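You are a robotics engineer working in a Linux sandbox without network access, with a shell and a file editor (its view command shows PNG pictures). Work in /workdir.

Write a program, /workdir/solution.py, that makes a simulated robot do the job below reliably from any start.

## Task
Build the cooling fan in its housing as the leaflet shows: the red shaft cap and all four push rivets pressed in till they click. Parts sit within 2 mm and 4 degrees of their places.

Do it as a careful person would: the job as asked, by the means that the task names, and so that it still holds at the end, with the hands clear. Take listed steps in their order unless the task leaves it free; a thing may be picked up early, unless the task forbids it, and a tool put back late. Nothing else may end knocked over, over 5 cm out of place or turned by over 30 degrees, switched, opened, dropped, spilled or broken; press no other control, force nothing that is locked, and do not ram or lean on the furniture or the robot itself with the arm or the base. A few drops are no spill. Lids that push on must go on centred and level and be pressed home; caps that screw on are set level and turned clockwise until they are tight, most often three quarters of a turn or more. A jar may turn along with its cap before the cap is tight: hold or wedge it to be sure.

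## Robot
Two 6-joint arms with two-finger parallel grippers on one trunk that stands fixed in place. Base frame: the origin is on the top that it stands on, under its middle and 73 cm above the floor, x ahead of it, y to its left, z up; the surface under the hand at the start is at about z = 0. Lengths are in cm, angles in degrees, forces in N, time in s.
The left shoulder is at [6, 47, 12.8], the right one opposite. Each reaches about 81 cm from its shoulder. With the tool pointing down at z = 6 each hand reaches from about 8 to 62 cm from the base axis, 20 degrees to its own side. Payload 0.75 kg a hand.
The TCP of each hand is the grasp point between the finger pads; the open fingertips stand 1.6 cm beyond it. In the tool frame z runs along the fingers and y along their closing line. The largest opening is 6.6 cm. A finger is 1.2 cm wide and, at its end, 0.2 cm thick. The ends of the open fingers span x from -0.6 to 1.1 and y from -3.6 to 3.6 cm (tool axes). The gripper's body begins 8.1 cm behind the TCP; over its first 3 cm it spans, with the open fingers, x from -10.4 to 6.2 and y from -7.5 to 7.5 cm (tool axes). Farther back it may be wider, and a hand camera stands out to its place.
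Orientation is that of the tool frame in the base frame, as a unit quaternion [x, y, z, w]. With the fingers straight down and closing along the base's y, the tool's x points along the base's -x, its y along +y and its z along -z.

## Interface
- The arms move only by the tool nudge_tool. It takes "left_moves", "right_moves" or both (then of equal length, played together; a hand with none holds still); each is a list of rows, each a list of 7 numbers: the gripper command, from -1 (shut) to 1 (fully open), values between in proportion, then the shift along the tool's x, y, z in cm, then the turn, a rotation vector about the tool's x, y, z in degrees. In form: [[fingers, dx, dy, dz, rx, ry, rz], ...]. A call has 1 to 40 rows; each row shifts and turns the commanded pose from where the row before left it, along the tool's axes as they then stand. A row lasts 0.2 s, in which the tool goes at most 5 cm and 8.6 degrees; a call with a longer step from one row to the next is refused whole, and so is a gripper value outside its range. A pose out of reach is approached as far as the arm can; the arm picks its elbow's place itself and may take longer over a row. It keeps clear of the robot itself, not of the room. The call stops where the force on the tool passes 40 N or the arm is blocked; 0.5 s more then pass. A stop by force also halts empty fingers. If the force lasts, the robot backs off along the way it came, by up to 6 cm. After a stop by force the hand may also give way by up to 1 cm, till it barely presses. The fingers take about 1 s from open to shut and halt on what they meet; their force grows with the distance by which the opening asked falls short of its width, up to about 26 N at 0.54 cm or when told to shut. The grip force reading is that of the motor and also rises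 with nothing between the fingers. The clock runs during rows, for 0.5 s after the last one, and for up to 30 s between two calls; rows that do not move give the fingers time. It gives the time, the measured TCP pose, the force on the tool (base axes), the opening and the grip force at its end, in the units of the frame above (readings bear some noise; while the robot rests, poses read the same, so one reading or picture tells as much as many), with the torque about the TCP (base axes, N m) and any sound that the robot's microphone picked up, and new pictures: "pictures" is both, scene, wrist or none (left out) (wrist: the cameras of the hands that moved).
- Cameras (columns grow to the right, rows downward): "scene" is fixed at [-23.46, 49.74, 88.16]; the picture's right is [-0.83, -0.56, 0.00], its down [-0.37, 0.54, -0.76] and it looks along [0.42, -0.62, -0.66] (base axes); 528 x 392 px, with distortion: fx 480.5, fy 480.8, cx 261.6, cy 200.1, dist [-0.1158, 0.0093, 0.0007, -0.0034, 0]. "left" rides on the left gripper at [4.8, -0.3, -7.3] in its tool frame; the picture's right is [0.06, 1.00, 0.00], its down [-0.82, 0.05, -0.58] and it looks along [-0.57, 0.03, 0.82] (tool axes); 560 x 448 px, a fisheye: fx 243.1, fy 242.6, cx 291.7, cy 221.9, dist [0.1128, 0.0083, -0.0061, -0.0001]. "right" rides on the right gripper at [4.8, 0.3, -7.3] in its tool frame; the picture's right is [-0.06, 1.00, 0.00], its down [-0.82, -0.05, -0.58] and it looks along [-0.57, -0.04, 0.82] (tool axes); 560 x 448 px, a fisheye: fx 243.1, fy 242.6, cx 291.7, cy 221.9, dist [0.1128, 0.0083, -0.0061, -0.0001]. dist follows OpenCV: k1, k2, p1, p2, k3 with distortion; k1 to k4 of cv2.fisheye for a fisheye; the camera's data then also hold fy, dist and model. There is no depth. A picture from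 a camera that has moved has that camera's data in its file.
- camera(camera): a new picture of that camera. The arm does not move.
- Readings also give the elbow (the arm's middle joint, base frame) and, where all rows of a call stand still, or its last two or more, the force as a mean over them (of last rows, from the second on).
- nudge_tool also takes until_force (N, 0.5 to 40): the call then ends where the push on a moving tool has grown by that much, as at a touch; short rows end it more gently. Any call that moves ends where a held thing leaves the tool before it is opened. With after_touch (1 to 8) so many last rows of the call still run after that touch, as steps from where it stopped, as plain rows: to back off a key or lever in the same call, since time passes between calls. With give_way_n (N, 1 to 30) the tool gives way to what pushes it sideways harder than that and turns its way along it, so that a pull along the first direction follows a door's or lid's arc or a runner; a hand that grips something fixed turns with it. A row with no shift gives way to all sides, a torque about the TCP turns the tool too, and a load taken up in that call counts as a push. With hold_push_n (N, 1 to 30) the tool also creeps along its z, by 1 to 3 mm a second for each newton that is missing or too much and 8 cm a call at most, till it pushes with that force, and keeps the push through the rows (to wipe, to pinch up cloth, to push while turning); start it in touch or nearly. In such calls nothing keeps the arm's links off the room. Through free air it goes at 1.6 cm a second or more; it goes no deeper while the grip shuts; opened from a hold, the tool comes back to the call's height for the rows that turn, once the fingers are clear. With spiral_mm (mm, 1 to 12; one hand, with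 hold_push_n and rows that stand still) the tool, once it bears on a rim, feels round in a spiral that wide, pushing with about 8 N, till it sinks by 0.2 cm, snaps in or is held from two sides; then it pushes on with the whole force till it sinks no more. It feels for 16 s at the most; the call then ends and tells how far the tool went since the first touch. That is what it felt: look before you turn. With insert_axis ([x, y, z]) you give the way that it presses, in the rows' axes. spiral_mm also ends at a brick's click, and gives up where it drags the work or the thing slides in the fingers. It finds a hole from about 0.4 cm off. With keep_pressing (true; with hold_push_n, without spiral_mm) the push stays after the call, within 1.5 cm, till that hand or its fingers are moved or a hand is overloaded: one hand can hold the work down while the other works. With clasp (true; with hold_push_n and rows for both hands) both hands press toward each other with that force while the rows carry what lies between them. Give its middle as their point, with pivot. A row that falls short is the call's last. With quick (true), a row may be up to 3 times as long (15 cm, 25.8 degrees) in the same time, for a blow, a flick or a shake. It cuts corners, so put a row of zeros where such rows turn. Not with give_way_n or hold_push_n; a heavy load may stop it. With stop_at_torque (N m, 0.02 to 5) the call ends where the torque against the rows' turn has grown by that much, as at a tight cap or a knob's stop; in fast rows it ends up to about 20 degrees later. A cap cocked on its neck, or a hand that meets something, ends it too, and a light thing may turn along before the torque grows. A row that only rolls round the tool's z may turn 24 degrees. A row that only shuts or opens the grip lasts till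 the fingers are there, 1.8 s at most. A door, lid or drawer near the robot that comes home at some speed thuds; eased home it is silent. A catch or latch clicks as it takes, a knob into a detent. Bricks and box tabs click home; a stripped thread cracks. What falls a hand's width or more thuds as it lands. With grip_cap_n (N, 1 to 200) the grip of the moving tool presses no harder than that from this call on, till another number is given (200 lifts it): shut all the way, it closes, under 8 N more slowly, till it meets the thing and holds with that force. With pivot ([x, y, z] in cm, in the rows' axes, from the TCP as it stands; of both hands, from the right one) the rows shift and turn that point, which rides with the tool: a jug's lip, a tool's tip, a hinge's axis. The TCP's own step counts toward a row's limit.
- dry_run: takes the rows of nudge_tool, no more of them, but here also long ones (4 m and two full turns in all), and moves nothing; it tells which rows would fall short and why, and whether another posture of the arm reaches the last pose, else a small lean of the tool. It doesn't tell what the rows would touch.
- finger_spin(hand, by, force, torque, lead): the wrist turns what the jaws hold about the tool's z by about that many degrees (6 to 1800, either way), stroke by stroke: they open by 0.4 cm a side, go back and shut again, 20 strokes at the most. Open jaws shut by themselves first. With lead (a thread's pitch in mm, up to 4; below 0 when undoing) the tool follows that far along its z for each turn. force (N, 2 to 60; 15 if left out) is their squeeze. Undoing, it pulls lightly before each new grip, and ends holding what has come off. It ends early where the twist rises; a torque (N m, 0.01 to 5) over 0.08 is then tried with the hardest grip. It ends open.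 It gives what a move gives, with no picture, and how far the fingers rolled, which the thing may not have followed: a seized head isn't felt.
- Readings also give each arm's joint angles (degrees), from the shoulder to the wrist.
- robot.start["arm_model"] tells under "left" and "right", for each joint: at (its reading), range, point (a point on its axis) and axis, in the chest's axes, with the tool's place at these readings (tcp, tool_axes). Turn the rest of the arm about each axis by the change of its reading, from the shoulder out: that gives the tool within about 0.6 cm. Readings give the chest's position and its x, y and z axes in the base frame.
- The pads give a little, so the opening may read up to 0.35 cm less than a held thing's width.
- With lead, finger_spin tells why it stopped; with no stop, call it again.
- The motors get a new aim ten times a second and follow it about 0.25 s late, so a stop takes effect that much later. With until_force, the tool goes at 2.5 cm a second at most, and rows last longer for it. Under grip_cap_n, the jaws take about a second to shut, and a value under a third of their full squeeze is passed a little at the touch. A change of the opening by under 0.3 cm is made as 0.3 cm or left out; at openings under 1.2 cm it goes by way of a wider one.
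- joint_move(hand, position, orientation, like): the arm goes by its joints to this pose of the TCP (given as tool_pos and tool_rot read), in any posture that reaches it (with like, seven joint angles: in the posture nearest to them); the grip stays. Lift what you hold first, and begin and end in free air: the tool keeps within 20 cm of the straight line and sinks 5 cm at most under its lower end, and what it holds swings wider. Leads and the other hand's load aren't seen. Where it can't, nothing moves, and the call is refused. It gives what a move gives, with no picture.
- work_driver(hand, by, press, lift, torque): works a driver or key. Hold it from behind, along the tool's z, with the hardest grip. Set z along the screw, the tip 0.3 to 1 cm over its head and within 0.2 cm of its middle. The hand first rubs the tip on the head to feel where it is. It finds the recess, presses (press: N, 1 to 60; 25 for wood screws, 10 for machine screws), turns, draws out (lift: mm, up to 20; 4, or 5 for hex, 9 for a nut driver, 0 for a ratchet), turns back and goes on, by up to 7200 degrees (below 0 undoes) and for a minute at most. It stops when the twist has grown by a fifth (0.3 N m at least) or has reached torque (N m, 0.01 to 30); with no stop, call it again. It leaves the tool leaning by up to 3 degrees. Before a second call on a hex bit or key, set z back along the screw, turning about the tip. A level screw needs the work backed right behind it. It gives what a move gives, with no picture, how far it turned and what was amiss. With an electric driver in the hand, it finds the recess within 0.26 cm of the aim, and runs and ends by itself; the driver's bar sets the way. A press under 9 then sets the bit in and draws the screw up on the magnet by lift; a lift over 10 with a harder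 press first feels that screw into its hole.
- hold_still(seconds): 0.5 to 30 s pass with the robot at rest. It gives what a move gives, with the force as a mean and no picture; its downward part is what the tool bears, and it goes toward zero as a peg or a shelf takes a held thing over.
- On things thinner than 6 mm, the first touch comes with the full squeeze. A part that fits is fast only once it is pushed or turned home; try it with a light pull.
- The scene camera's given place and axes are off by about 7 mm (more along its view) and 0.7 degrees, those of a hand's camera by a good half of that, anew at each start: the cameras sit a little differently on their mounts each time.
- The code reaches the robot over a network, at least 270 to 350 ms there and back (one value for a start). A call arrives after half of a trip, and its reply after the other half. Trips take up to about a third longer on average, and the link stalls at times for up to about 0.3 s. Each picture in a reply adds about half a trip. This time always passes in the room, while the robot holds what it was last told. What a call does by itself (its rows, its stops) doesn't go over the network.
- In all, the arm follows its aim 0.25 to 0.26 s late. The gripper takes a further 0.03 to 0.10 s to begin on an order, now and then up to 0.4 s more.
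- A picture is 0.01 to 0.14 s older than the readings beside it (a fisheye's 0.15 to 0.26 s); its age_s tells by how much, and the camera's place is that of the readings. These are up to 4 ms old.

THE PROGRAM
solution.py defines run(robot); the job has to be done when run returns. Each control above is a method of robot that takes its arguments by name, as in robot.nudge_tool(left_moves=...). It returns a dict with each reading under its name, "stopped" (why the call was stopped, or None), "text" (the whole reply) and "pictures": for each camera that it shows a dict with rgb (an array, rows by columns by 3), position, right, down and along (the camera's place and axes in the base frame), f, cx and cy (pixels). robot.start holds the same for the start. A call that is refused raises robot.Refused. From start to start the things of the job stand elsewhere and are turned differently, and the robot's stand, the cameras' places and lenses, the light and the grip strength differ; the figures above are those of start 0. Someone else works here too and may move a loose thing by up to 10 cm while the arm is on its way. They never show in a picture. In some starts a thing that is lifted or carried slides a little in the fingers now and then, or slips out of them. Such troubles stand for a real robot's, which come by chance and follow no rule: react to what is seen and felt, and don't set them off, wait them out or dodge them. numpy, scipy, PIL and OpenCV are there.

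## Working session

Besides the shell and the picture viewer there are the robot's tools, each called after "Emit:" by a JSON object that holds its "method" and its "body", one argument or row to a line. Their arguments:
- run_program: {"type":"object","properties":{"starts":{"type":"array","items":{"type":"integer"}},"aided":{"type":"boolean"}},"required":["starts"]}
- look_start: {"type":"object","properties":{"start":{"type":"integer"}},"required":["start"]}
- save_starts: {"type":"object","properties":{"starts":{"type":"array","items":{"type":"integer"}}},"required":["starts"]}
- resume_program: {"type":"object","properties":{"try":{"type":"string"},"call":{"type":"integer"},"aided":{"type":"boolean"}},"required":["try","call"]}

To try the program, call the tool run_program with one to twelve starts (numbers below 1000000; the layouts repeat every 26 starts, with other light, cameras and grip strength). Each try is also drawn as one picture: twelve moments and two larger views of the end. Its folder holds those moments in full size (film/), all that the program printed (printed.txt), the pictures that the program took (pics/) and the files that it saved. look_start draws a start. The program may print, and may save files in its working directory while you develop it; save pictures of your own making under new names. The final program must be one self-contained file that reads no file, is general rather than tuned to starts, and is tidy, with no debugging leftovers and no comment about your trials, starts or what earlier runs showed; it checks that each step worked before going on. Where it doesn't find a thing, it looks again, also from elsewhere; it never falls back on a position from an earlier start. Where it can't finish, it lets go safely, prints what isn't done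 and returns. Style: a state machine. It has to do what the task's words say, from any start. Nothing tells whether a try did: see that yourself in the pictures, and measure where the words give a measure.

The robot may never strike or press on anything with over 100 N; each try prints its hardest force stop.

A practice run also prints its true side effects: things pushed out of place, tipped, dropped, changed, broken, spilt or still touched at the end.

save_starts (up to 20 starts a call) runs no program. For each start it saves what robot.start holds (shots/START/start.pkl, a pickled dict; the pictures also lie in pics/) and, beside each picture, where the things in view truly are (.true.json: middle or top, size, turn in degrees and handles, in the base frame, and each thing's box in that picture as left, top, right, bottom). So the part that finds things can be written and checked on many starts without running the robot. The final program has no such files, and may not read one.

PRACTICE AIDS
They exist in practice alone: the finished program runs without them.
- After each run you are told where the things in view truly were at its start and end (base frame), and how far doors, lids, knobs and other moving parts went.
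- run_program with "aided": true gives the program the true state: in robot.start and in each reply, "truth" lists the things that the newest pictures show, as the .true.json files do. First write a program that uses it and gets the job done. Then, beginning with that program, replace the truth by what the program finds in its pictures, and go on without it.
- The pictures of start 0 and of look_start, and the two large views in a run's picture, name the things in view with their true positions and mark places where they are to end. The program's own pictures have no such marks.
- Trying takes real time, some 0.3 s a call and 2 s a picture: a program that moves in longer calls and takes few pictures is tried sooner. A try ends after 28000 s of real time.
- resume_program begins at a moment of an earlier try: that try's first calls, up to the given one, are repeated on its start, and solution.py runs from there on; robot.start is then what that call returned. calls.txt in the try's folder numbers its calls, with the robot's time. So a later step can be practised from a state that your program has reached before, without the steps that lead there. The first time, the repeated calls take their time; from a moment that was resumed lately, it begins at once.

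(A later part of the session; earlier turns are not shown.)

```bash
cd /workdir; sed -n 1,320p src/80_job.py
```

```text
# ---------------------------------------------------------------------------
# The job, as a state machine
# ---------------------------------------------------------------------------

LOOKOUTS = [(15, 27, -22), (60, 27, -22), (72, 38, 0), (42, 38, 0),     # the arm's swing, its reach, the hand's lean
            (10, 38, 0), (25, 48, 15), (50, 48, 15), (72, 48, 15)]
LOOKOUT_HEIGHT = 22.0
HOVER = 3.0
SIGHTINGS = 9
PATIENCE = 120                              # states that may pass without a part being fitted
NUDGES = [(0, 0), (0, 0), (0.13, 0), (-0.13, 0), (0, 0.13), (0, -0.13)]


class State(Enum):
    PREPARE = auto()        # move the left hand out of the way
    LEARN_FINGERS = auto()  # find the right hand's fingers in its camera
    SURVEY = auto()         # look over the table and find the housing
    CALIBRATE = auto()      # look at the housing from all round, to learn the arm's errors
    REVISIT = auto()        # look at the housing closely again
    MAP = auto()            # find the loose parts and whatever is in the way
    CHOOSE = auto()         # take up the leaflet's next step
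    SEEK = auto()           # look from all round where a part may have fallen or been moved to
    APPROACH = auto()       # hover over the part and see exactly how it lies
    GRASP = auto()
    SET_DOWN = auto()       # lay the part where it can be taken again in a better grip
    CARRY = auto()
    ALIGN = auto()
    INSERT = auto()
    PRESS = auto()          # press the held part until it clicks
    RELEASE = auto()
    CHECK = auto()          # see that the part sits in the fan
    PUSH_HOME = auto()      # press a part that has not clicked with the shut fingertips
    RECOVER = auto()
    FINISH = auto()
    DONE = auto()


class Job:
    def __init__(self, robot):
        self.robot = robot
        self.hand = Hand(robot)
        self.calibration = self.hand.calibration
        self.shoulder = self.hand.arm.shoulder
        self.structure = [post(np.eye(4), 5, 100), post(shift(*self.shoulder[:2]), 11, 10),
                          Solid(shift(y=self.shoulder[1] - SIDE_ROOM - 50), 500, 50, 100)]
        self.views = []
        self.boards = []
        self.boxes = []
        self.loose = []
        self.fitted = []
        self.empty_holes = list(HOLES)
        self.fan = None                         # the housing's pose
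        self.fan_lost = False
        self.thing = None                       # the part at hand
        self.grip = None
        self.held = None                        # its pose in the tool frame
        self.seat = None                        # its pose to be, in the housing's frame
        self.goal = None                        # the tool's pose that puts it there
        self.last_seen = None                   # where it was when it got lost
        self.leads = []                         # places where it may be
        self.empty_places = deque(maxlen=8)
        self.failed_grips = deque(maxlen=8)
        self.clicks_before = self.effort = self.rounds = self.tries = self.looks = 0

    def run(self):
        state = State.PREPARE
        while state is not State.DONE:
            self.effort += 1
            if self.effort > PATIENCE and (self.held is None or state is State.RECOVER):
                state = State.FINISH
            try:
                state = getattr(self, state.name.lower())()
            except (Trouble, self.robot.Refused, ValueError) as trouble:
                print(f"{state.name}: {trouble}")
                state = State.RECOVER

    # ----- what is known -----

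    @property
    def part(self):
        return STEPS[len(self.fitted)] if len(self.fitted) < len(STEPS) else None

    @property
    def calibrated(self):
        return len(self.calibration.sightings) >= SIGHTINGS

    @property
    def fan_edges(self):
        return guarded_edges if GUARD in self.fitted else frame_edges if self.fitted else housing_edges

    @property
    def clicked(self):
        return self.hand.clicks > self.clicks_before

    @property
    def holding(self):
        return self.held is not None and self.hand.width > ANY_WIDTH[0]

    @property
    def nose(self):
        """The held part's leading point, in the tool frame."""
        return carry(self.held, Z * self.part.outline[:, 2].min())

    def fan_solids(self):
        if self.fan is None:
            return []
        if self.fan_lost:
            return [post(self.fan, 19, GUARD_SEAT + KNOB_TOP)]
        cylinders = [(0, 0, SHANK_RADIUS, SHAFT_TOP)]
        cylinders += [(x, y, radius, part.seat + top) for part in self.fitted[:3] for x, y, radius, _, top in part.body]
        cylinders += [(*hole, FLANGE_RADIUS, RIVET_SEAT + HEAD_TOP) for hole in HOLES if hole not in self.empty_holes]
        return [Solid(self.fan, HOUSING_HALF, HOUSING_HALF, HOUSING_TOP, bore=BORE_RADIUS),
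                *(post(self.fan @ shift(x, y), radius, top) for x, y, radius, top in cylinders)]

    def solids(self, fan=True):
        """Everything on the table but the part at hand; a leaflet not yet found is put right behind the housing."""
        boards = self.boards or ([] if self.fan is None else [board(shift(self.fan[0, 3] + 8, self.fan[1, 3]))])
        loose = [solid for thing in self.loose if thing is not self.thing for solid in thing.solids()]
        return self.structure + boards + self.boxes + loose + (self.fan_solids() if fan else [])

    def load(self):
        """Points on the outside of the held part, in the tool frame."""
        return None if self.held is None else carry(self.held, self.part.outline[::2])

    def height_over_goal(self):
        return (carry(self.hand.tool, self.nose) - carry(self.goal, self.nose))[2]

    def seat_of(self, where):
        """The seat that the part stands in at this pose, if any."""
        part, local = self.part, inverse(self.fan) @ where
        angle = min(part.seat_turns, key=lambda angle: abs(wrapped(angle - heading(local[:3, 0]))))
        seat = min((placed(*middle, part.seat, angle) for middle in (HOLES if part is RIVET else [(0, 0)])),
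                   key=lambda seat: apart(seat, local))
        level = angle_between(local[:3, 2], Z) < (20 if part.small else 3)
        square = part is not GUARD or angle_between(local[:3, 0], seat[:3, 0]) < 3
        low = local[2, 3] - part.seat < (part.slack + 0.3 if part.small else 0.3)
        return seat if level and square and low and apart(seat, local) < 0.4 else None

    def is_fitted_rivet(self, where):
        middle = carry(inverse(self.fan) @ where, Z * RIVET.middle)
        return any(np.linalg.norm(middle - [*hole, RIVET_SEAT + RIVET.middle]) < 0.9
                   for hole in HOLES if hole not in self.empty_holes)

    def note_fitted(self):
        if self.part is RIVET:
            self.empty_holes.remove(tuple(self.seat[:2, 3]))
        self.fitted.append(self.part)
        self.effort, self.leads, self.last_seen = 0, [], None
        return State.CHOOSE

    def note_lost(self, where):
        self.last_seen = where
        self.leads.insert(0, where)
        return State.SEEK

    # ----- moving -----

    def awkwardness(self, tools, opening, solids, wanted, load=None):
        return awkwardness(self.calibration, tools, opening, solids, wanted, load)

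    def detour(self, tools):
        return np.nan_to_num(np.linalg.norm(self.calibration.joints(tools) - self.hand.joints, axis=-1)) / 400

    def grip_costs(self, grips):
        """What each grip costs: by its kind, for want of room, and for being like one that has failed."""
        middle = carry(self.thing.pose, Z * self.part.middle)
        solids = [solid for solid in self.solids() if solid.distance(middle) > 0.2]
        tools, openings = np.array([grip.tool for grip in grips]), np.array([grip.opening for grip in grips])
        costs = np.array([grip.cost for grip in grips])
        for failed in self.failed_grips:
            costs += 2 * np.exp(-(((tools - failed)[:, :3] * [3, 3, 3, 0.5]) ** 2).sum((1, 2)))
        for opening, height in product(set(openings), (0, HOVER)):
            chosen = openings == opening
            costs[chosen] += self.awkwardness(shift(z=height) @ tools[chosen], opening, solids, 1.0)
        return costs

    def travel(self, tools, costs, avoid=()):
        """Go to the cheapest of these poses that the arm can get to; its index."""
        hand = self.hand
        solids = [*self.solids(), CLUTTER, *avoid, *(self.thing.solids() if self.thing in self.loose else [])]
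        for index in np.argsort(costs)[:min(np.isfinite(costs).sum(), 12)]:
            end = self.calibration.joints(tools[index])
            for path in islice(routes(self.calibration, hand.joints, end, hand.opening, solids, self.load()), 2):
                if hand.can_follow(path):
                    hand.follow(path, 2.5)
                    return index
        raise Trouble("there is no clear way to go")

    def go_to_lookout(self, swing, reach, lean):
        tool = tool_at([reach, 0, LOOKOUT_HEIGHT], 0, lean)
        self.travel([placed(*self.shoulder[:2], 0, swing - less) @ tool for less in (0, 4, 8)], np.arange(3))

    def lift(self, rise=HOVER):
        """Raise the hand straight up, or, at the end of its reach, up and inward."""
        try:
            path = self.hand.line(self.hand.tool, shift(z=rise) @ self.hand.tool)
        except Trouble:
            path = [raised(self.calibration, self.hand.joints, carry(self.hand.tool, TIP)[2] + rise, 0.8)]
        self.hand.follow(np.array(path), 1.0)

    def let_down(self, goal, heights):
        """Lower the held part by steps, but not on once it has met something."""
        self.goal = goal
        for height in heights:
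            self.hand.glide(shift(z=height) @ goal, free=False)
            if self.clicked or self.height_over_goal() > height + 0.4:
                break

    def press_until_click(self, point, forces):
        start = self.hand.aim
        for force in forces:
            if self.clicked:
                break
            self.hand.bear(start, force, point)
        self.hand.bear(start, 0, point)

    # ----- looking -----

    def look_wide(self):
        if self.hand.opening != FULL_OPENING:
            self.hand.grip(FULL_OPENING)
        self.views.append(self.hand.look())
        return self.views[-1]

    def look_round(self, place):
        """Views of a place, each from a posture as unlike the earlier ones as the arm allows."""
        self.rounds += 1
        tools = np.array([tool_at([*place[:2, 3], 2.5], yaw + 7 * self.rounds, lean) @ shift(*TIP - [1.5, 0, 10.5])
                          for yaw in range(0, 360, 20) for lean in (-35, -20, 0, 20, 35)])
        costs = self.awkwardness(tools, FULL_OPENING, self.solids() + [CLUTTER], 3)
        postures = np.nan_to_num(self.calibration.joints(tools)) * [1, 1, 1, 1.5, 1, 0.6]
        novelty, visited = 100 - np.abs(postures[:, [3, 5]]).sum(1), []
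        while np.isfinite(costs).any():
            visited.append(postures[self.travel(tools, costs - novelty / 25, [post(levelled(place), 9, 8)])])
            novelty = np.linalg.norm(postures[:, None] - visited, axis=2).min(1)
            yield self.look_wide()

    def find_fan(self, views):
        """Search the views for the housing, by whatever has been put into it last."""
        feature, radius, around, z = (("blueness", 5.0, 7.5, 4.5) if GUARD in self.fitted else
                                      ("darkness", 4.5, 6.5, 2.5) if self.fitted else ("redness", 2.2, 3.5, 0.8))
        plan = Plan(views, self.shoulder, z)
        spots = plan.spots(getattr(plan, feature), radius, around, self.structure, 8)
        count, window, spread = 1, 30, (2, 2, 2, 4, 4, 10)
        if self.calibrated:
            spots, count, window, spread = [self.fan[:2, 3], *spots], 2, 16, (1, 1, 0.15, 0.5, 0.5, 10)
        before = 0 if self.fan is None else heading(self.fan[:3, 0])
        fits = [search(best_views(views, np.r_[spot, 3], count), self.fan_edges,
                       [placed(*spot, 0, before + angle) for angle in range(-42, 46, 6)],
                       window, spread, (6, 4, 3, 2, 2)) for spot in spots]
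        fits = [fit for fit in fits if fit.good(0.6, 80)]
        if fits:
            self.fan, self.fan_lost = levelled(max(fits, key=lambda fit: fit.merit).pose), False
        return bool(fits)

    def fit_fan(self, view):
        """The fan's pose near where it was last seen."""
        guesses = [self.fan @ turn(Z * angle) for angle in (-2, 0, 2)]
        fits = [fit_pose([view], self.fan_edges, start, (0.2, 0.2, 0.1, 0.25, 0.25, 0.7), (3, 2, 2), self.fan)
                for start in (self.fan, *best_guesses(view, self.fan_edges, guesses, 8, 1))]
        return max(fits, key=lambda fit: fit.matched)

    def fit_held(self, view):
        """See how the part sits in the fingers, and mask it in the view."""
        part, unmasked = self.part, self.part is RIVET
        axes = shift(*self.held[:3, 3]) @ turn(Y * np.degrees(np.arctan2(self.held[0, 2], self.held[2, 2])))
        camera, expected = inverse(axes) @ self.calibration.mount, inverse(axes) @ self.held
        starts = [expected, *best_guesses(view, part.held_edges, [expected], 12, 1, camera, unmasked)]
        fit = max((fit_pose([view], part.held_edges, start, part.play, (4, 3, 2, 2), expected, [camera], unmasked)
                   for start in starts), key=lambda fit: fit.matched)
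        if not (self.holding and fit.good(0.45, 9)):
            raise Trouble(f"the {part.name} is not seen in the fingers")
        self.held = axes @ fit.pose
        if part is GUARD:
            blue = view.channels[BLUE] > 0.12 * (view.channels[GREY] + 0.3)
            view.hidden = view.hidden | ndimage.binary_dilation(blue, np.ones((5, 5)))
        else:
            pixels = view.pixels(carry(inverse(self.calibration.mount), self.load()))
            view.cover(cv2.convexHull(pixels.astype(np.float32))[:, 0], 2)

    def find_loose(self, part, plan, views):
        """Whatever looks like this part on the table, the likeliest first."""
        if part is not RIVET and part in self.fitted:
            return []
        feature, radius, around = part.spot
        solids, fits, things = self.solids(), [], []
        for spot in plan.spots(getattr(plan, feature), radius, around, solids, 12 if part is RIVET else 3):
            pair = best_views(views, np.r_[spot, 0.6], 2)
            fits += ([locate(part, [view], placed(*spot), 5) for view in pair] if part.small else
                     [locate(part, pair, placed(*spot), 16)])
        for fit in sorted(fits, key=lambda fit: -fit.share * min(fit.matched, 35)):
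            doubt = 0.2 * sum(apart(fit.pose, place) < 1.5 for place in self.empty_places)
            thing = Thing(part, fit.pose, fit.share - doubt)
            if (thing.share > 0.55 and fit.matched >= 20
                    and all(apart(thing.place, other.place) > 2.2 for other in things)
                    and all(solid.distance(thing.place[:3, 3]) > 0 for solid in solids)):
                things.append(thing)
        return sorted(things, key=lambda thing: -thing.share)

    def hunches(self, plan):
        """Places that deserve a closer look if the part is not among the loose things."""
        feature, radius, around = self.part.spot
        spots = [placed(*spot) for spot in plan.spots(getattr(plan, feature), radius, around, self.solids(), 12)]
        fresh = [spot for spot in spots if all(apart(spot, place) > 5 for place in self.empty_places)]
        return [place for place in (self.last_seen, self.fan) if place is not None] + fresh[:2]

    def sees_seated(self, view):
        """Whether a view shows the part in its seat."""
        part, seat = self.part, self.fan @ self.seat
        fit = search([view], part.seated_edges, [seat], 6, (0.3, 0.3, 0.3, 2, 2, 5), (3, 2, 2))
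        if part is ROTOR:       # in its seat it covers the motor's red coils
            hub = view.indices(view.project(carry(seat, ring(1.5, HUB_TOP, 36, 0)[:, POINT])))
            if np.percentile(view.channels[RED][hub], 90) > 0.08:
                return False
        return fit.good(0.45 if part.small else 0.65, 10) and self.seat_of(fit.pose) is not None

    # ----- the states -----
```

```bash
cd /workdir; sed -n 320,600p src/80_job.py
```

```text
    def prepare(self):
        if self.robot.start["left_tool_pos"][1] < 30:
            self.robot.joint_move(hand="left", position=[35, 40, 26], orientation=[0, 1, 0, 0])
        self.hand.take_aim()
        return State.LEARN_FINGERS

    def learn_fingers(self):
        self.tries += 1
        self.go_to_lookout((13, 64, 47, 30)[self.tries % 4], 36, -5)
        views = []
        for opening in (1.6, 3.3, 4.9, FULL_OPENING):
            self.hand.grip(opening)
            views.insert(0, self.hand.look())
        return State.SURVEY if self.calibration.learn_fingers(views) else State.LEARN_FINGERS

    def survey(self):
        self.views, self.thing = [], None
        for swing, reach, lean in LOOKOUTS:
            self.go_to_lookout(swing - (0, 7, 3, 11)[self.rounds % 4], reach - (0, 0, 3)[self.rounds % 3], lean)
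            self.look_wide()
        found = self.find_fan(self.views)
        if self.calibrated:
            return State.REVISIT
        self.rounds += not found
        return State.CALIBRATE if found else State.SURVEY

    def calibrate(self):
        for view in islice(self.look_round(self.fan), 2 * SIGHTINGS):
            rough = len(self.calibration.sightings) < 2
            heights, angles, window = ((0, -1.5, 1.5), range(-8, 9, 4), 50) if rough else ((0,), (-2, 0, 2), 20)
            guesses = [self.fan @ placed(0, 0, z, angle) for z, angle in product(heights, angles)]
            fit = search([view], self.fan_edges, guesses, window, (2, 2, 2, 4, 4, 6), (6, 4, 3, 2, 2))
            if not fit.good(0.6, 80):
                break
            self.fan = self.calibration.add_sighting(view, fit)
            if self.calibrated:
                return State.MAP
        return State.SURVEY

    def revisit(self):
        self.find_fan(list(islice(self.look_round(self.fan), 4)))
        return State.SURVEY if self.fan_lost else State.MAP

    def map(self):
        views = [self.calibration.place(view) for view in self.views]
        self.boards = self.boards or Plan(views, self.shoulder).boards()
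        height = RIVET_SEAT + HEAD_TOP if GUARD in self.fitted else HOUSING_TOP
        conceal(views, [Solid(self.fan, HOUSING_HALF, HOUSING_HALF, height), *self.boards])
        plan = Plan(views, self.shoulder)
        self.loose, self.boxes = [], []
        for part in (ROTOR, GUARD):
            self.loose += self.find_loose(part, plan, views)[:1]
        ears = [post(thing.place, 8.4, 3) for thing in self.loose if thing.part is GUARD]
        self.boxes = plan.boxes(self.solids() + ears + [post(self.fan, BORE_RADIUS, 3)])
        conceal(views, [box for box in self.boxes if box.top > SLAB_TOP])
        plan = Plan(views, self.shoulder)
        for part in (CAP, RIVET):
            self.loose += self.find_loose(part, plan, views)
        self.leads = self.hunches(plan)
        return State.CHOOSE

    def choose(self):
        if self.part is None:
            return State.FINISH
        self.thing = next((thing for thing in self.loose if thing.part is self.part), None)
        self.looks = 0
        return State.APPROACH if self.thing is not None else State.SEEK if self.leads else State.SURVEY

    def seek(self):
        part, lead = self.part, self.leads.pop(0)
        self.thing = None
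        views = list(islice(self.look_round(lead), 6))
        if views and apart(lead, self.fan) < SWEEP_RADIUS:
            self.find_fan(views)
        fits = hunt(part, views, lead[:2, 3], self.boards + self.boxes + self.fan_solids()) if views else []
        things = [Thing(part, fit.pose, fit.share) for fit in fits
                  if fit.good(0.5, 50) and not self.is_fitted_rivet(fit.pose)][:STEPS[len(self.fitted):].count(part)]
        if not things:
            self.empty_places.append(lead)
            return State.CHOOSE
        for thing in things:
            self.thing, self.seat, self.clicks_before = thing, self.seat_of(thing.pose), self.hand.clicks
            if self.seat is not None:
                return State.PUSH_HOME if part.small else self.note_fitted()
        self.loose = things + [other for other in self.loose
                               if other.part is not part or all(apart(other.place, new.place) > 1.5 for new in things)]
        return State.CHOOSE

    def approach(self):
        thing, part, hand = self.thing, self.part, self.hand
        if self.looks and part is RIVET and thing.flat and thing.tilt == part.tilts[0]:
            self.grip = LEANING_GRIP.at(thing.place)
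            if self.grip_costs([self.grip])[0] < 1.35:
                self.travel([shift(z=2) @ self.grip.tool], [0])
                return State.GRASP
        grips = thing.grips()
        hovers = np.array([shift(z=HOVER) @ grip.tool for grip in grips])
        costs = self.grip_costs(grips) + self.detour(hovers)
        if part is not RIVET:
            seats = np.array([self.fan @ placed(0, 0, part.seat + part.lifts[0], angle) for angle in part.seat_turns])
            costs += [strain(self.calibration.joints(seats @ inverse(thing.pose) @ grip.tool)).min() if grip.fits else 0
                      for grip in grips]
        if not np.isfinite(costs).any():
            print(f"APPROACH: there is no room to take the {part.name}")
            self.loose.remove(thing)
            return State.CHOOSE
        if not self.looks:
            hand.grip(grips[np.argmin(costs)].opening)
        before = hand.tool
        self.grip = grips[self.travel(hovers, costs)]
        way = difference(hand.tool, before)
        if self.looks > 2 or (self.looks and np.linalg.norm(way[:3]) < 1.2 and np.linalg.norm(way[3:]) < 20):
            return State.GRASP
        fit = thing.sight(hand.look())
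        if not fit.good(0.6 if thing.flat else 0.5, 25):
            self.loose.remove(thing)
            self.empty_places.append(thing.place)
            self.failed_grips.append(self.grip.tool)
            return self.note_lost(thing.place) if thing.share > 0.7 else State.CHOOSE
        thing.put(fit.pose, settle=thing.flat)
        thing.share = max(thing.share, fit.share)
        self.looks += 1
        return State.APPROACH

    def grasp(self):
        hand, thing, target = self.hand, self.thing, self.grip.tool
        if hand.opening != self.grip.opening:
            hand.grip(self.grip.opening)
        self.failed_grips.append(target)
        hand.settle(shift(z=1.4) @ target, aside=0.1, upright=0.3)
        self.loose.remove(thing)
        for height in (0.8, 0.3):
            hand.glide(shift(z=height) @ target)
            if (carry(hand.tool, TIP) - carry(target, TIP))[2] > height + 0.35 and hand.support > 5:
                raise Trouble(f"the fingers have met something beside the {self.part.name}")
        hand.settle(target, aside=0.08, upright=0.1, tries=3)
        held = inverse(hand.tool) @ thing.pose
        hand.grip(0)
        if not self.grip.widths[0] < hand.width < self.grip.widths[1]:
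            hand.grip(self.grip.opening)
            raise Trouble(f"the fingers have missed the {self.part.name}")
        self.failed_grips.pop()
        self.held = shift(y=-carry(held, Z * self.part.middle)[1]) @ held
        self.seat, self.leads, self.tries, self.clicks_before = None, [], 0, hand.clicks
        self.lift()
        if not self.grip.fits:
            return State.SET_DOWN
        if self.part is not RIVET:
            self.fit_held(hand.look())
        return State.CARRY

    def set_down(self):
        hand, part, solids = self.hand, self.part, self.solids()
        places = np.array([placed(x, y, 0, yaw)
                           for x, y, yaw in product(range(14, 45, 3), range(-42, -5, 3), range(0, 360, 20))])
        tools = places @ (part.rest if self.grip.lie is None else self.grip.lie) @ inverse(self.held)
        costs = self.awkwardness(tools, self.grip.opening, solids, 3, self.load()) + self.detour(tools)
        costs += np.linalg.norm(places[:, :2, 3] - hand.tool[:2, 3], axis=1) / 100
        if part is RIVET:
            costs += self.awkwardness(places @ LEANING_GRIP.tool, LEANING_GRIP.opening, solids, 3)
        self.seat = None
        self.let_down(tools[self.travel(shift(z=2) @ tools, costs)], (0.4, 0.1, -0.1))
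        self.thing.put(hand.tool @ self.held, settle=True)
        hand.grip(self.grip.opening)
        self.held = None
        self.loose.insert(0, self.thing)
        self.lift()
        return State.SURVEY if self.fan_lost else State.CHOOSE

    def carry(self):
        part, middle = self.part, (0, 0)
        if part is RIVET:
            middle = max(self.empty_holes, key=lambda hole: apart(self.fan @ shift(*hole), shift(*self.shoulder)))
        seats = np.array([placed(*middle, part.seat, angle) for angle in part.seat_turns])
        tools, solids = self.fan @ seats @ inverse(self.held), self.solids(fan=part is RIVET)
        seat_costs = self.awkwardness(shift(z=0.4) @ tools, self.hand.width + 0.3, solids, 0.25 if part is RIVET else 1)
        backs = (4, 2, 0) if part is GUARD else (0,)            # the guard hides the housing unless it is held back
        above = np.array([shift(*Z * (part.lifts[0] + 1.5) - back * unit(tool[:3, 0] * [1, 1, 0])) @ tool
                          for back in backs for tool in tools])
        costs = np.concatenate([seat_costs - back / 4 for back in backs])
        costs += self.awkwardness(above, part.release, solids, 1) + self.detour(above)
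        self.seat = seats[self.travel(above, costs) % len(seats)]
        return State.ALIGN

    def align(self):
        for lift in self.part.lifts:
            view = self.hand.look()
            self.fit_held(view)
            fit = self.fit_fan(view)
            if fit.missed > max(fit.matched, 4):
                self.fan_lost = True
                raise Trouble("the housing is not where it was")
            self.fan = levelled(fit.pose)
            self.goal = shift(*NUDGES[self.tries % len(NUDGES)]) @ fit.pose @ self.seat @ inverse(self.held)
            self.hand.settle(shift(z=lift) @ self.goal, self.nose)
        return State.INSERT

    def insert(self):
        part = self.part
        self.let_down(self.goal, part.steps)
        if self.clicked or self.height_over_goal() < part.slack:
            return State.PRESS if part.small else State.RELEASE
        self.tries += 1
        self.hand.glide(shift(z=part.lifts[0]) @ self.goal, free=False)
        return State.ALIGN if self.tries < len(NUDGES) else State.SET_DOWN

    def press(self):
        self.press_until_click(self.nose, (3, 6, 9, 12, 15, 19, 23))
        return State.RELEASE

    def release(self):
        self.hand.grip(self.part.release)
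        self.held = None
        self.lift()
        return State.CHECK

    def check(self):
        view = self.hand.look()
        fit = self.fit_fan(view)
        if fit.good(0.5, 30):
            self.fan = levelled(fit.pose)
        seen = self.sees_seated(view)
        if self.clicked if self.part.small else seen:
            return self.note_fitted()
        print(f"CHECK: the {self.part.name} is not home")
        return State.PUSH_HOME if seen else self.note_lost(self.fan @ self.seat)

    def push_home(self):
        top = carry(self.fan @ self.seat, Z * self.part.outline[:, 2].max())
        options = np.array(list(product(range(0, 360, 15), (0, 8, -8))))
        tools = np.array([tool_at(top, yaw, lean) for yaw, lean in options])
        costs = self.awkwardness(tools, 0, self.solids(fan=False), 1) + self.detour(tools) + np.abs(options[:, 1]) / 8
        self.hand.grip(0)
        target = tools[self.travel(shift(z=HOVER) @ tools, costs)]
        self.hand.settle(shift(z=1.3) @ target)
        for height in (0.8, 0.5, 0.2):
            self.hand.glide(shift(z=height) @ target, free=False)
        self.press_until_click(TIP, (4, 8, 12, 16, 20, 25, 30))
        self.lift()
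        self.hand.grip(self.part.release)
        if not self.clicked:
            print(f"PUSH_HOME: the {self.part.name} does not click")
            return self.note_lost(self.fan @ self.seat)
        return State.CHECK

    def recover(self):
        hand = self.hand
        hand.grip(hand.opening)
        if self.held is not None and self.seat is not None and self.clicked:
            return State.RELEASE
        lost = None if self.thing is None or self.holding else self.thing.place
        if self.held is not None and not self.holding:
            lost, self.held = hand.tool @ self.held, None
        height = carry(hand.tool, TIP)[2]
        if height < 10:
            self.lift(2 if self.holding else 11 - height)
        hand.take_aim()
        if self.calibration.finger_fit is None:
            return State.LEARN_FINGERS
        if self.holding:
            return State.SET_DOWN
        return State.SURVEY if lost is None or self.fan_lost else self.note_lost(lost)

    def finish(self):
        try:
            if self.holding:
                self.set_down()
            self.go_to_lookout(*LOOKOUTS[4])
        except (Trouble, self.robot.Refused) as trouble:
            print(f"FINISH: {trouble}")
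        missing = [part.name for part in (ROTOR, CAP, GUARD) if part not in self.fitted]
        missing += [f"{len(self.empty_holes)} of the {len(HOLES)} push rivets"] * bool(self.empty_holes)
        print("Not fitted: " + ", ".join(missing) + "." if missing else "The fan is built.")
        return State.DONE


def run(robot):
    Job(robot).run()
```

```bash
cd /workdir; cat build.py dev/recorder.py dev/faults.py dev/trace.py dev/summ.py dev/ev.py dev/rp.py dev/replay.py dev/lib.py dev/mock.py; ls runs/019_start0 | head -30
```

```text
import glob,sys
s=''.join(open(f).read() for f in sorted(glob.glob('/workdir/src/*.py')))
for f in sys.argv[1:]: s+=open(f'/workdir/dev/{f}.py').read()
compile(s,'solution.py','exec'); open('/workdir/solution.py','w').write(s); print(len(s.split('\n')),'lines')


# ---- development only ----
import pickle, time, traceback, sys, os
np.set_printoptions(precision=2, suppress=True, linewidth=200)
_OUT = []
def say(*a):
    with open('out.txt', 'a') as f:
        print(*a, file=f)
class Recorder:
    def __init__(s, robot):
        s._r = robot; s.Refused = robot.Refused; s.start = robot.start; s.log = [('start', None, s._slim(robot.start))]; s.truth = {}
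        s._note(robot.start)
    def _note(s, o):
        if o.get('truth'): s.truth = o['truth']
    def _slim(s, o):
        o = dict(o); o['pictures'] = {k: {a: b for a, b in p.items() if a != 'rgb'} for k, p in o.get('pictures', {}).items()}
        return o
    def __getattr__(s, name):
        f = getattr(s._r, name)
        def call(**k):
            try: o = f(**k)
            except s.Refused as e:
                s.log.append((name, k, {'refused': str(e)})); say('REFUSED', name, e); raise
            s.log.append((name, k, s._slim(o))); s._note(o)
            return o
        return call
    def save(s):
        pickle.dump(s.log, open('log.pkl', 'wb'))
def recorded(body):
    def run(robot):
        r = Recorder(robot)
        try: body(r)
        except Exception:
            say(traceback.format_exc()); print('EXCEPTION', traceback.format_exc()[-300:])
        finally: r.save()
    return run


_F = dict(armed=None, done={}, rng=None)
def inject(j, st):
    if _F['rng'] is None: _F['rng'] = np.random.default_rng(int(abs(sum(j.robot.start['right_tool_pos']) * 1000)) + FAULT_SEED)
    rng, key = _F['rng'], len(j.fitted); _F['armed'] = None
    if j.held is None or _F['done'].get(key, 0) >= FAULTS[min(key, 6)]: return
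    if rng.random() < dict(CARRY=.6, ALIGN=.8, SET_DOWN=.15, INSERT=1).get(st.name, 0):
        _F['armed'] = (key, rng.uniform(.3, 1) if st.name != 'INSERT' else 1.0, j)
_send0 = Hand._send
def _send1(h, aims, pictures="none", **o):
    if _F['armed'] is None or len(aims) < 2 or pictures != 'none': return _send0(h, aims, pictures, **o)
    key, f, j = _F['armed']; _F['armed'] = None; _F['done'][key] = _F['done'].get(key, 0) + 1
    aims = h._subdivided(h.aim, aims, 3.6); k = max(int(f * len(aims)), 1); aims = aims[:min(k + 1, 38)]
    rows = h._rows([*aims, aims[-1], aims[-1]])
    for r in rows[max(len(aims) - 2, 0):]: r[0] = min(2 * (h.width + 1.6) / 6.6 - 1, 1)
    h._note(h.robot.nudge_tool(right_moves=rows, pictures='none')); h.aim = aims[-1]
    h.opening = h.width; _send0(h, h.line(h.tool, shift(z=1.0) @ h.tool)); h.opening = 0
    raise Trouble('injected drop')
Hand._send = _send1
FAULT_SEED, FAULTS = 0, (1, 2, 1, 1, 1, 1, 0)


def _trace():
    G = globals(); ctx = {}
    def where(): return len(ctx['r'].log) - 1
    def f2(f): return '%d %.2f' % (f.matched, f.share)
    def wrap(owner, name, after, before=None):
        f = owner[name] if isinstance(owner, dict) else getattr(owner, name)
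        def g(*a, **k):
            pre = before(*a, **k) if before else None
            out = f(*a, **k); after(out, pre, *a, **k); return out
        if isinstance(owner, dict): owner[name] = g
        else: setattr(owner, name, g)
    seen = []
    def truth():
        for t in ctx['r'].truth or []:
            key = (t['name'], *t['centre'], t['yaw'], t['tilt'])
            if t['name'] == 'fan housing': ctx['fan'] = placed(*t['centre'][:2], 0, t['yaw'])
            if not any(o[0] == key[0] and np.linalg.norm(np.subtract(o[1:4], key[1:4])) < .25 and abs(wrapped(o[4] - key[4])) < 3 and abs(o[5] - key[5]) < 2 for o in seen):
                seen.append(key)
                if t['name'].split()[-1] in ('housing', 'rotor', 'guard', 'cap', 'rivet') or where() > 80: say('   T', *key, t['foot_top_z'])
    def to_cal():
        j = ctx['j']; d = wrapped(heading(j.fan[:3, 0]) - heading(ctx['fan'][:3, 0]), 90)
        return shift(*j.fan[:3, 3]) @ turn(Z * d) @ shift(*-ctx['fan'][:3, 3])
    for st in State:
        if st is State.DONE: continue
        def mk(st, f):
            def g(s):
                ctx['j'] = s; ctx['st'] = st; say(where(), st.name, s.part.name if s.part else '', 't=%.0f' % s.hand.reply['t'])
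                if 'inject' in G: inject(s, st)
                try: return f(s)
                except Trouble as e: say('  !! TROUBLE', where(), str(e)[:70], '| width', s.hand.width, '|', [l[:40] for l in sound(s.hand)]); raise
                except ValueError: say('  !! TROUBLE Error', traceback.format_exc()); raise
                finally: truth()
            return g
        setattr(Job, st.name.lower(), mk(st, getattr(Job, st.name.lower())))
    def hunted(fits, t0, part, views, centre, solids):
        j = ctx['j']; say('  hunt', where(), 'lead', centre - j.fan[:2, 3], 'sweep', G.get('SC', [])[:7], 'cpu %.0f' % (time.process_time() - t0))
        for f in fits[:4]:
            if f.share > .4: say('    fit', f2(f), carry(f.pose, Z * part.middle) - j.fan[:3, 3], 'tilt %.0f' % angle_between(f.pose[:3, 2], Z), 'fitted' * j.is_fitted_rivet(f.pose))
        true = {}
        for _, _, o in ctx['r'].log[-22:]:
            for t in o.get('truth') or []:
                if t['name'].endswith(part.name) and 'fan' in ctx: true[tuple(t['centre'])] = (carry(to_cal(), t['centre']) - j.fan[:3, 3], t['tilt'])
        say('    true', *['%s %d' % t for t in true.values() if np.linalg.norm(t[0][:2] + j.fan[:2, 3] - centre) < 16 or part is not RIVET])
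        n = len([f for f in os.listdir('.') if f.startswith('hunt')])
        pickle.dump(dict(part=part.name, calls=where(), centre=centre, fan=j.fan, true=list(true.values()), solids=[vars(s) for s in solids], cal=(j.calibration.given_mount, j.calibration.mount, j.calibration.offsets), n=len(views)), open('hunt%02d.pkl' % n, 'wb'))
    wrap(G, 'hunt', hunted, lambda *a: time.process_time())
    def sound(h): return [l for l in h.reply['text'].split('\n') if not l.startswith(('left', 'right', 'chest', 't:'))]
    wrap(Job, 'travel', lambda i, p, s, tools, costs, *a: ctx['st'].name in ('SURVEY', 'CALIBRATE', 'REVISIT', 'SEEK') or say('  go', where(), s.hand.joints.round(), 'cost %.2f/%.2f' % (costs[i], np.min(costs)), 'miss', difference(s.hand.tool, tools[i])[:3]))
    wrap(Hand, 'can_follow', lambda ok, p, h, path: ok or say('  dry_run:', ctx['r'].log[-1][2]['text'][:200]))
    wrap(Calibration, 'learn_fingers', lambda ok, p, c, v: say('  fingers', ok, difference(c.mount, c.given_mount)))
    wrap(Calibration, '_solve', lambda o, p, c, h: (o[1] > 4 or len(c.sightings) == 9) and say('  solve', len(c.sightings), '%.1f' % o[1], c.offsets, o[0][:2, 3]))
    wrap(Job, 'find_fan', lambda o, p, s, v: say('  fan', o, o and (s.fan[:2, 3], round(heading(s.fan[:3, 0])))))
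    wrap(Job, 'find_loose', lambda o, p, s, part, *a: say('  found', part.name, ['%.1f %.1f %d/%d %.2f' % (*t.place[:2, 3], heading(t.place[:3, 0]), t.tilt, t.share) for t in o]))
    wrap(Job, 'map', lambda o, p, s: say('  boards', ['%.1f %.1f' % (*b.where[:2, 3],) for b in s.boards], 'boxes', ['%.1f %.1f %.1f %.1f' % (*inverse(b.to_local)[:2, 3], *b.core) for b in s.boxes]))
    def srch(f, p, views, model, guesses, *a):
        if ctx['st'].name in ('CHECK',) or (ctx['st'].name == 'CALIBRATE' and f.share < .8):
            say('  search', where(), model.__name__, f2(f), 'at', f.pose[:3, 3], 'd', difference(f.pose, guesses[len(guesses) // 2]))
    wrap(G, 'search', srch)
    wrap(Thing, 'sight', lambda f, p, t, v: say('  search', where(), t.part.edges.__name__, f2(f), 'at', f.pose[:3, 3], 'tilt %.0f' % angle_between(f.pose[:3, 2], Z), 'd', difference(f.pose, t.pose)[:3], 'flat' * int(t.flat)))
    def fp(f, *a, **k): ctx.setdefault('fits', []).append(f)
    wrap(G, 'fit_pose', fp)
    wrap(Job, 'fit_fan', lambda f, p, s, v: say('  fit_fan', where(), f2(f), difference(f.pose, s.fan)))
    wrap(Job, 'fit_held', lambda o, p, s, v: say('  held', where(), [f2(f) for f in ctx['fits'][-2:]], difference(s.held, p), 'w', s.hand.width), lambda s, v: s.held.copy())
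    wrap(Hand, 'settle', lambda o, n, h, target, point=TIP, **k: say('  settled', where() - n, carry(h.tool, point) - carry(target, point), difference(h.tool, target)[3:]), lambda *a, **k: where())
    def gl(o, p, h, target, pace=1.0, free=True):
        j = ctx['j']
        if ctx['st'].name == 'GRASP' and j.held is None and abs(h.support) > 4: say('  down', where(), carry(h.tool, TIP) - carry(target, TIP), h.reply['right_ft_force'])
        if not free and j.held is not None: say('  lower', where(), '%.2f' % (carry(target, j.nose) - carry(j.goal, j.nose))[2], carry(h.tool, j.nose) - carry(j.goal, j.nose), h.reply['right_ft_force'], *sound(h))
    wrap(Hand, 'glide', gl)
    def br(o, p, h, start, force, point):
        j = ctx['j']; say('  bear', force, carry(h.tool, point) - (carry(j.goal, point) if j.held is not None else 0), h.reply['right_ft_force'], *sound(h))
    wrap(Hand, 'bear', br)
    wrap(Hand, 'grip', lambda o, p, h, op: op == 0 and say('  grip', where(), h.width, h.reply['right_grasp_force']))
    def body(r):
        ctx['r'] = r; t = time.process_time(); Job(r).run(); say('END', where(), 'cpu %.0f' % (time.process_time() - t))
    return recorded(body)
run = _trace()
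"""short summary of runs:  summ.py 016"""
import sys,glob,re,collections,numpy as np
for d in sorted(glob.glob(f'/workdir/runs/{sys.argv[1]}_start*'),key=lambda d:int(d.split('start')[-1])):
    L=open(d+'/out.txt').read().split('\n'); st=collections.Counter(l.split()[1] for l in L if re.match(r'\d+ [A-Z]',l)); cur=''; m=collections.defaultdict(list); snaps=[]
    for l in L:
        if re.match(r'\d+ [A-Z]',l): cur=l.split()[1]
        w=l.split()
        if l.startswith('  search') and cur in('APPROACH','CHECK'): m[cur[0].lower()+'_'+w[2][:3]].append(float(w[4]))
        if l.startswith('  fit_fan') and cur=='ALIGN': m['fan'].append(float(w[3])); m['fanN'].append(int(w[2]))
        if l.startswith('  held'): m['held'].append(max(map(float,re.findall(r" ([\d.]+)'",l))))
        if l.startswith('  bear') and 'snap' in l: snaps.append(w[1])
    extra={k:st[k] for k,n in dict(SURVEY=1,CALIBRATE=1,SEEK=0,ALIGN=7,PUSH_HOME=0,RECOVER=0,LEARN_FINGERS=1).items() if st[k]!=n}
    print(d.split('/')[-1],L[-2][:20],open(d+'/printed.txt').read().strip().split('\n')[-1][:50],extra,'snap',','.join(snaps),' '.join('%s %.2f'%(k,min(v)) for k,v in sorted(m.items())))
    for l in L:
        if 'injected' not in l and 'TROUBLE' in l or 'dry_run' in l or 'Error' in l or 'REFUSED' in l: print('    ',l[:230])
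"""events round troubles: ev.py run [from] [to]"""
import sys,re
lo,hi=int(sys.argv[2]) if len(sys.argv)>2 else 0,int(sys.argv[3]) if len(sys.argv)>3 else 10**6
n=0; pat=sys.argv[4] if len(sys.argv)>4 else 'TROUBLE|hunt|    fit|    true|  grip|APPROACH.*xx|search.*tilt|  down'
for l in open(f'/workdir/runs/{sys.argv[1]}/out.txt'):
    m=re.match(r'(\d+) [A-Z]',l)
    if m: n=int(m.group(1))
    if lo<=n<=hi and re.search(pat,l): print(re.sub(r'\s+',' ',l.replace('[ ','['))[:150])
"""replay a run with the solution it used up to a call; gives the Job"""
import sys,os; sys.path.insert(0,'/workdir/dev')
os.environ.setdefault('OMP_NUM_THREADS','1'); os.environ.setdefault('OPENBLAS_NUM_THREADS','1')
from replay import *
def job_at(run,until,src=None):
    code=open(src or f'/workdir/runs/{run}/solution.py').read().split('# ---- development only')[0]
    import types; m=types.ModuleType('sol'); sys.modules['sol']=m; exec(compile(code,'sol','exec'),m.__dict__); m.print=lambda *a:None
    r=Replay(run,until); j=m.Job(r)
    try: j.run()
    except End: pass
    return j,r
"""offline replay of a run's own solution.py:  ns,robot=replay(run)"""
import pickle,glob,os,sys,cv2,numpy as np
class Refused(Exception): pass
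class End(BaseException): pass
def full_log(run):
    d=f'/workdir/runs/{run}'; log=pickle.load(open(d+'/log.pkl','rb')); files=sorted(glob.glob(d+'/pics/*_right.png'),key=lambda f:int(os.path.basename(f).split('_')[0])); k=0
    n=sum('right' in o.get('pictures',{}) for _,_,o in log); files=files[len(files)-n:]
    for name,kw,o in log:
        if 'right' in o.get('pictures',{}):
            o['pictures']['right']['rgb']=cv2.imread(files[k])[:,:,::-1].copy(); o['file']=files[k]; k+=1
    return log
class Replay:
    Refused=Refused
    def __init__(s,run,until=10**9): s.log=full_log(run); s.start=s.log[0][2]; s.n=0; s.until=until
    def __getattr__(s,name):
        def call(**k):
            s.n+=1
            if s.n>=len(s.log) or s.n>s.until: raise End()
            nm,kw,o=s.log[s.n]
            if nm!=name: print('DIVERGED at',s.n,nm,name); raise End()
            if 'refused' in o: raise Refused(o['refused'])
            return o
        return call
def namespace(path):
    import types
    m=types.ModuleType('sol'); sys.modules['sol']=m; exec(compile(open(path).read(),path,'exec'),m.__dict__); return m
import glob,pickle,os,json,time,sys
os.environ.setdefault('OMP_NUM_THREADS','1'); os.environ.setdefault('OPENBLAS_NUM_THREADS','1')
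exec(''.join(open(f).read() for f in sorted(glob.glob('/workdir/src/[0-8]*.py'))))
np.set_printoptions(precision=2,suppress=True,linewidth=170)
def rpose(o,h='right'): return pose(Rotation.from_quat(o[h+'_tool_rot']).as_matrix(),o[h+'_tool_pos'])
def load(run):
    log=pickle.load(open(f'/workdir/runs/{run}/log.pkl','rb')); out=[]; last=None
    for n,k,o in log:
        if 'right_tool_pos' in o: last=o
        if 'right' in o.get('pictures',{}):
            c=View(o['pictures']['right'],last['right_grip_width']); c.rd=last; out.append(c)
    return out,log
def overlay(view,model,where,camera=None,sc=2,half=None,gamma=.75,txt=''):
    local=inverse(view.camera if camera is None else camera)@where; E=moved(model(view,inverse(local)[:3,3]),local); at,n,ok=traced(view,E,view.hidden)
    miss,con=edge_offsets(view,E,at,n,2)
    im=cv2.resize((255*np.clip(view.rgb[:,:,::-1]/255.,0,1)**gamma).astype(np.uint8),None,fx=sc,fy=sc,interpolation=cv2.INTER_CUBIC)
    for u,o,m,c in zip(at,ok,miss,con):
        x,y=np.round((u+.5)*sc-1).astype(int)
        if 0<=x<im.shape[1] and 0<=y<im.shape[0]: im[y:y+2,x:x+2]=(0,255,255) if not o else (0,255,0) if abs(m)<.8 and c>.0125 else (0,0,255)
    if half:
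        c=(at.min(0)+at.max(0))/2*sc; h=int(half*sc); im=np.pad(im,((h,h),(h,h),(0,0))); x,y=np.clip(c.astype(int),0,np.array(im.shape[1::-1])-2*h); im=im[y:y+2*h,x:x+2*h].copy()
    cv2.putText(im,txt,(3,12),0,.45,(0,255,255),1)
    return im
def sheet(ims,cols,fn='/tmp/a.png'):
    h=max(i.shape[0] for i in ims);w=max(i.shape[1] for i in ims)
    ims=[np.pad(i,((0,h-i.shape[0]),(0,w-i.shape[1]),(0,0))) for i in ims]
    while len(ims)%cols: ims.append(np.zeros_like(ims[0]))
    cv2.imwrite(fn,np.vstack([np.hstack(ims[i:i+cols]) for i in range(0,len(ims),cols)]))
ARM=Arm([6,-47,12.8])
def cal0():
    g,m,o=pickle.load(open('/workdir/dev/cal_006_start0.pkl','rb')); c=Calibration(ARM,g); c.mount=m; c.offsets=o; return c
def byname(run,cal):
    views,_=load(run); names=sorted(f[-13:-10] for f in glob.glob(f'/workdir/runs/{run}/pics/*_right.png'))
    return {n:cal.place(v) for n,v in zip(names,views)}
def shapefit(views,make,p0,where,sd,spread=(1,1,.05,.1,.1,5),reaches=(5,4,3,2,2,2),own=(.04,.04,.04,.1,.1,.1),signs=True):
    """joint fit of shape parameters p, a common pose and small per-view corrections"""
    p=np.array(p0,float); n=len(p); x=np.r_[p,np.zeros(6+6*len(views))]
    def local(x,i): return inverse(views[i].camera)@displaced(displaced(where,x[n:n+6]),x[n+6+6*i:n+12+6*i])
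    for reach in reaches:
        data=[]
        for i,v in enumerate(views):
            L=local(x,i); eye=inverse(L)[:3,3]; E,keep=make(x[:n],eye); E=moved(E,L); at,nr,ok=traced(v,E,v.hidden); ok&=keep
            m,c=edge_offsets(v,E,at,nr,reach); w=np.clip((c-.008)/.03,0,1)*ok
            data.append((eye,at+nr*m[:,None],nr,np.sqrt(w)))
        def res(x):
            r=[(x[:n]-p)/sd,x[n:n+6]/spread,x[n+6:]/np.tile(own,len(views))]
            for i,(eye,t,nr,w) in enumerate(data):
                r.append(w*((views[i].pixels(carry(local(x,i),make(x[:n],eye)[0][:,POINT]))-t)*nr).sum(1)/.5)
            return np.concatenate(r)
        x=least_squares(res,x,loss='cauchy',f_scale=reach*.5,max_nfev=8).x
    return x[:n],[views[i].camera@local(x,i) for i in range(len(views))]

sys.path.insert(0,'/workdir/dev')
from replay import full_log
def survey_data(run,first=5,count=8):
    log=full_log(run); g,m,o,toCal=pickle.load(open(f'/workdir/runs/{run}/cal.pkl','rb')); c=Calibration(ARM,g); c.mount=m; c.offsets=o
    views=[];truth={}
    for n,k,r in log:
        if 'right' in r.get('pictures',{}): v=c.place(View(r['pictures']['right'],r['right_grip_width'])); v.file=r['file']; views.append(v)
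        for t in r.get('truth') or []: truth[(t['name'],tuple(t['centre']))]=t
    T=[(t['name'],toCal@placed(*t['centre'],t['yaw']),t) for t in truth.values()]
    return c,views,T
"""kinematic dry run of the state machine with true places instead of pictures"""
exec(open('/workdir/dev/lib.py').read())
from layouts import layout
FRICTION_PLAY*=0; SAG_AT_REST*=0; SAG_PER_LEVER*=0
class Refused(Exception): pass
class Mock:
    Refused=Refused
    def __init__(s,n):
        s.start=pickle.load(open(f'/workdir/shots/{n}/start.pkl','rb')); s.T=rpose(s.start); s.w=6.6; s.calls=0; s.rows=0; s.job=None
    def reply(s,text=''):
        s.calls+=1
        return dict(right_tool_pos=s.T[:3,3].copy(),right_tool_rot=Rotation.from_matrix(s.T[:3,:3]).as_quat(),right_grip_width=s.w,text=text,stopped=None,t=0,right_ft_force=[0,0,0],pictures=s.start['pictures'])
    def joint_move(s,hand,position,orientation): return s.reply()
    def dry_run(s,**k): return s.reply()
    def nudge_tool(s,right_moves,**k):
        for r in right_moves:
            assert np.linalg.norm(r[1:4])<=5 and np.linalg.norm(r[4:])<=8.6,r
            s.T=s.T@pose(turn(r[4:])[:3,:3],r[1:4]); s.rows+=1
        s.w=(r[0]+1)*3.3
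        if s.w==0: s.w=np.mean(s.job.grip.widths)
        return s.reply()
def lowest(j,solids):
    return clearance(j.hand.tool[None],j.hand.opening,solids)[0]
class MJ(Job):
    def learn_fingers(s): s.go_to_lookout(64,36,-5); s.calibration.finger_fit=1; return State.SURVEY
    def find_fan(s,v): t=[t for t in s.L if t['name']=='fan housing'][0]; s.fan=placed(*t['centre'][:2],0,t['yaw']); return True
    def map(s):
        s.loose=[]; s.boxes=[]; s.boards=[]
        for t in s.L:
            w=placed(*t['centre'][:2],0,t['yaw']); n=t['name']
            if 'leaflet' in n: s.boards.append(board(w@turn(Z*90)@shift(-9.95)))
            elif n=='rivet rack': s.boxes.append(Solid(w,9.1,1.9,1.6))
            elif n=='grey parts pad': s.boxes+=[Solid(w,6.4,10.5,1.6),Solid(w,5.4,9.5,5.4)]
            for p in (ROTOR,CAP,GUARD,RIVET):
                if n.endswith(p.name): s.loose.append(Thing(p,(w@shift(-.59) if p is RIVET else w)@p.rest))
        if not any(b.where[1,3]<0 for b in s.boards): s.boards.append(board(shift(47.4+5*any(t['centre'][0]>34 for t in s.L if t['name']=='grey parts pad'),-22)))
        return State.CHOOSE
    def fit_held(s,v): pass
    def fit_fan(s,v): return Fit(s.fan,None,100,100)
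    def press(s): s.hand.clicks+=1; return State.RELEASE
    def travel(s,tools,costs,*a):
        i=super().travel(tools,costs,*a)
        if costs[i]>np.min(costs)+1e-9: s.note.append('[alt %.2f>%.2f]'%(costs[i],np.min(costs)))
        s.last=costs[i]; return i
    def grasp(s):
        g=s.grip; room=clearance(g.tool[None],g.opening,s.solids())[0]
        s.note.append('%s%s%.1f'%(s.thing.part.name.split()[-1][:2],'L' if g.widths==LEANING_GRIP.widths else '[%d,%.1f,l%d]'%(abs(wrapped(heading((inverse(s.thing.place)@g.tool)[:3,1])-90,180)),carry(inverse(s.thing.place)@g.tool,TIP)[0],angle_between(g.tool[:3,2],-Z)) if not g.fits else ':',s.last)+('(%.2f)'%room if room<.6 else '')); return super().grasp()
    def carry(s): o=super().carry(); s.note.append('>%.1f'%s.last); return o
class FV:
    channels=np.zeros((4,1,1)); project=lambda s,p:p; indices=lambda s,p:(0,0)
Hand.look=lambda s:(s._send([s.aim]),FV())[1]
def search(views,model,guesses,*a): return Fit(guesses[0] if model is not housing_edges else J.fan,None,100,100)
def locate(part,views,place,window): return Fit(place@part.rest,None,100,100)
Job.sees_seated=lambda s,v:True
def add(s,v,f): s.sightings.append(1); return f.pose
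Calibration.add_sighting=add
for n in map(int,sys.argv[1:] if __name__=='__main__' else []):
    r=Mock(n); J=MJ(r); r.job=J; J.L=layout(n); J.note=[]; t0=time.time(); J.run(); print(n,r.calls,r.rows,'%.0fs'%(time.time()-t0),' '.join(J.note),flush=True)
calls.txt
film
film.png
hunt00.pkl
hunt01.pkl
hunt02.pkl
hunt03.pkl
hunt04.pkl
hunt05.pkl
hunt06.pkl
hunt07.pkl
hunt08.pkl
hunt09.pkl
hunt10.pkl
hunt11.pkl
hunt12.pkl
hunt13.pkl
hunt14.pkl
hunt15.pkl
hunt16.pkl
hunt17.pkl
hunt18.pkl
hunt19.pkl
hunt20.pkl
hunt21.pkl
log.pkl
out.txt
pics
printed.txt
solution.py
```

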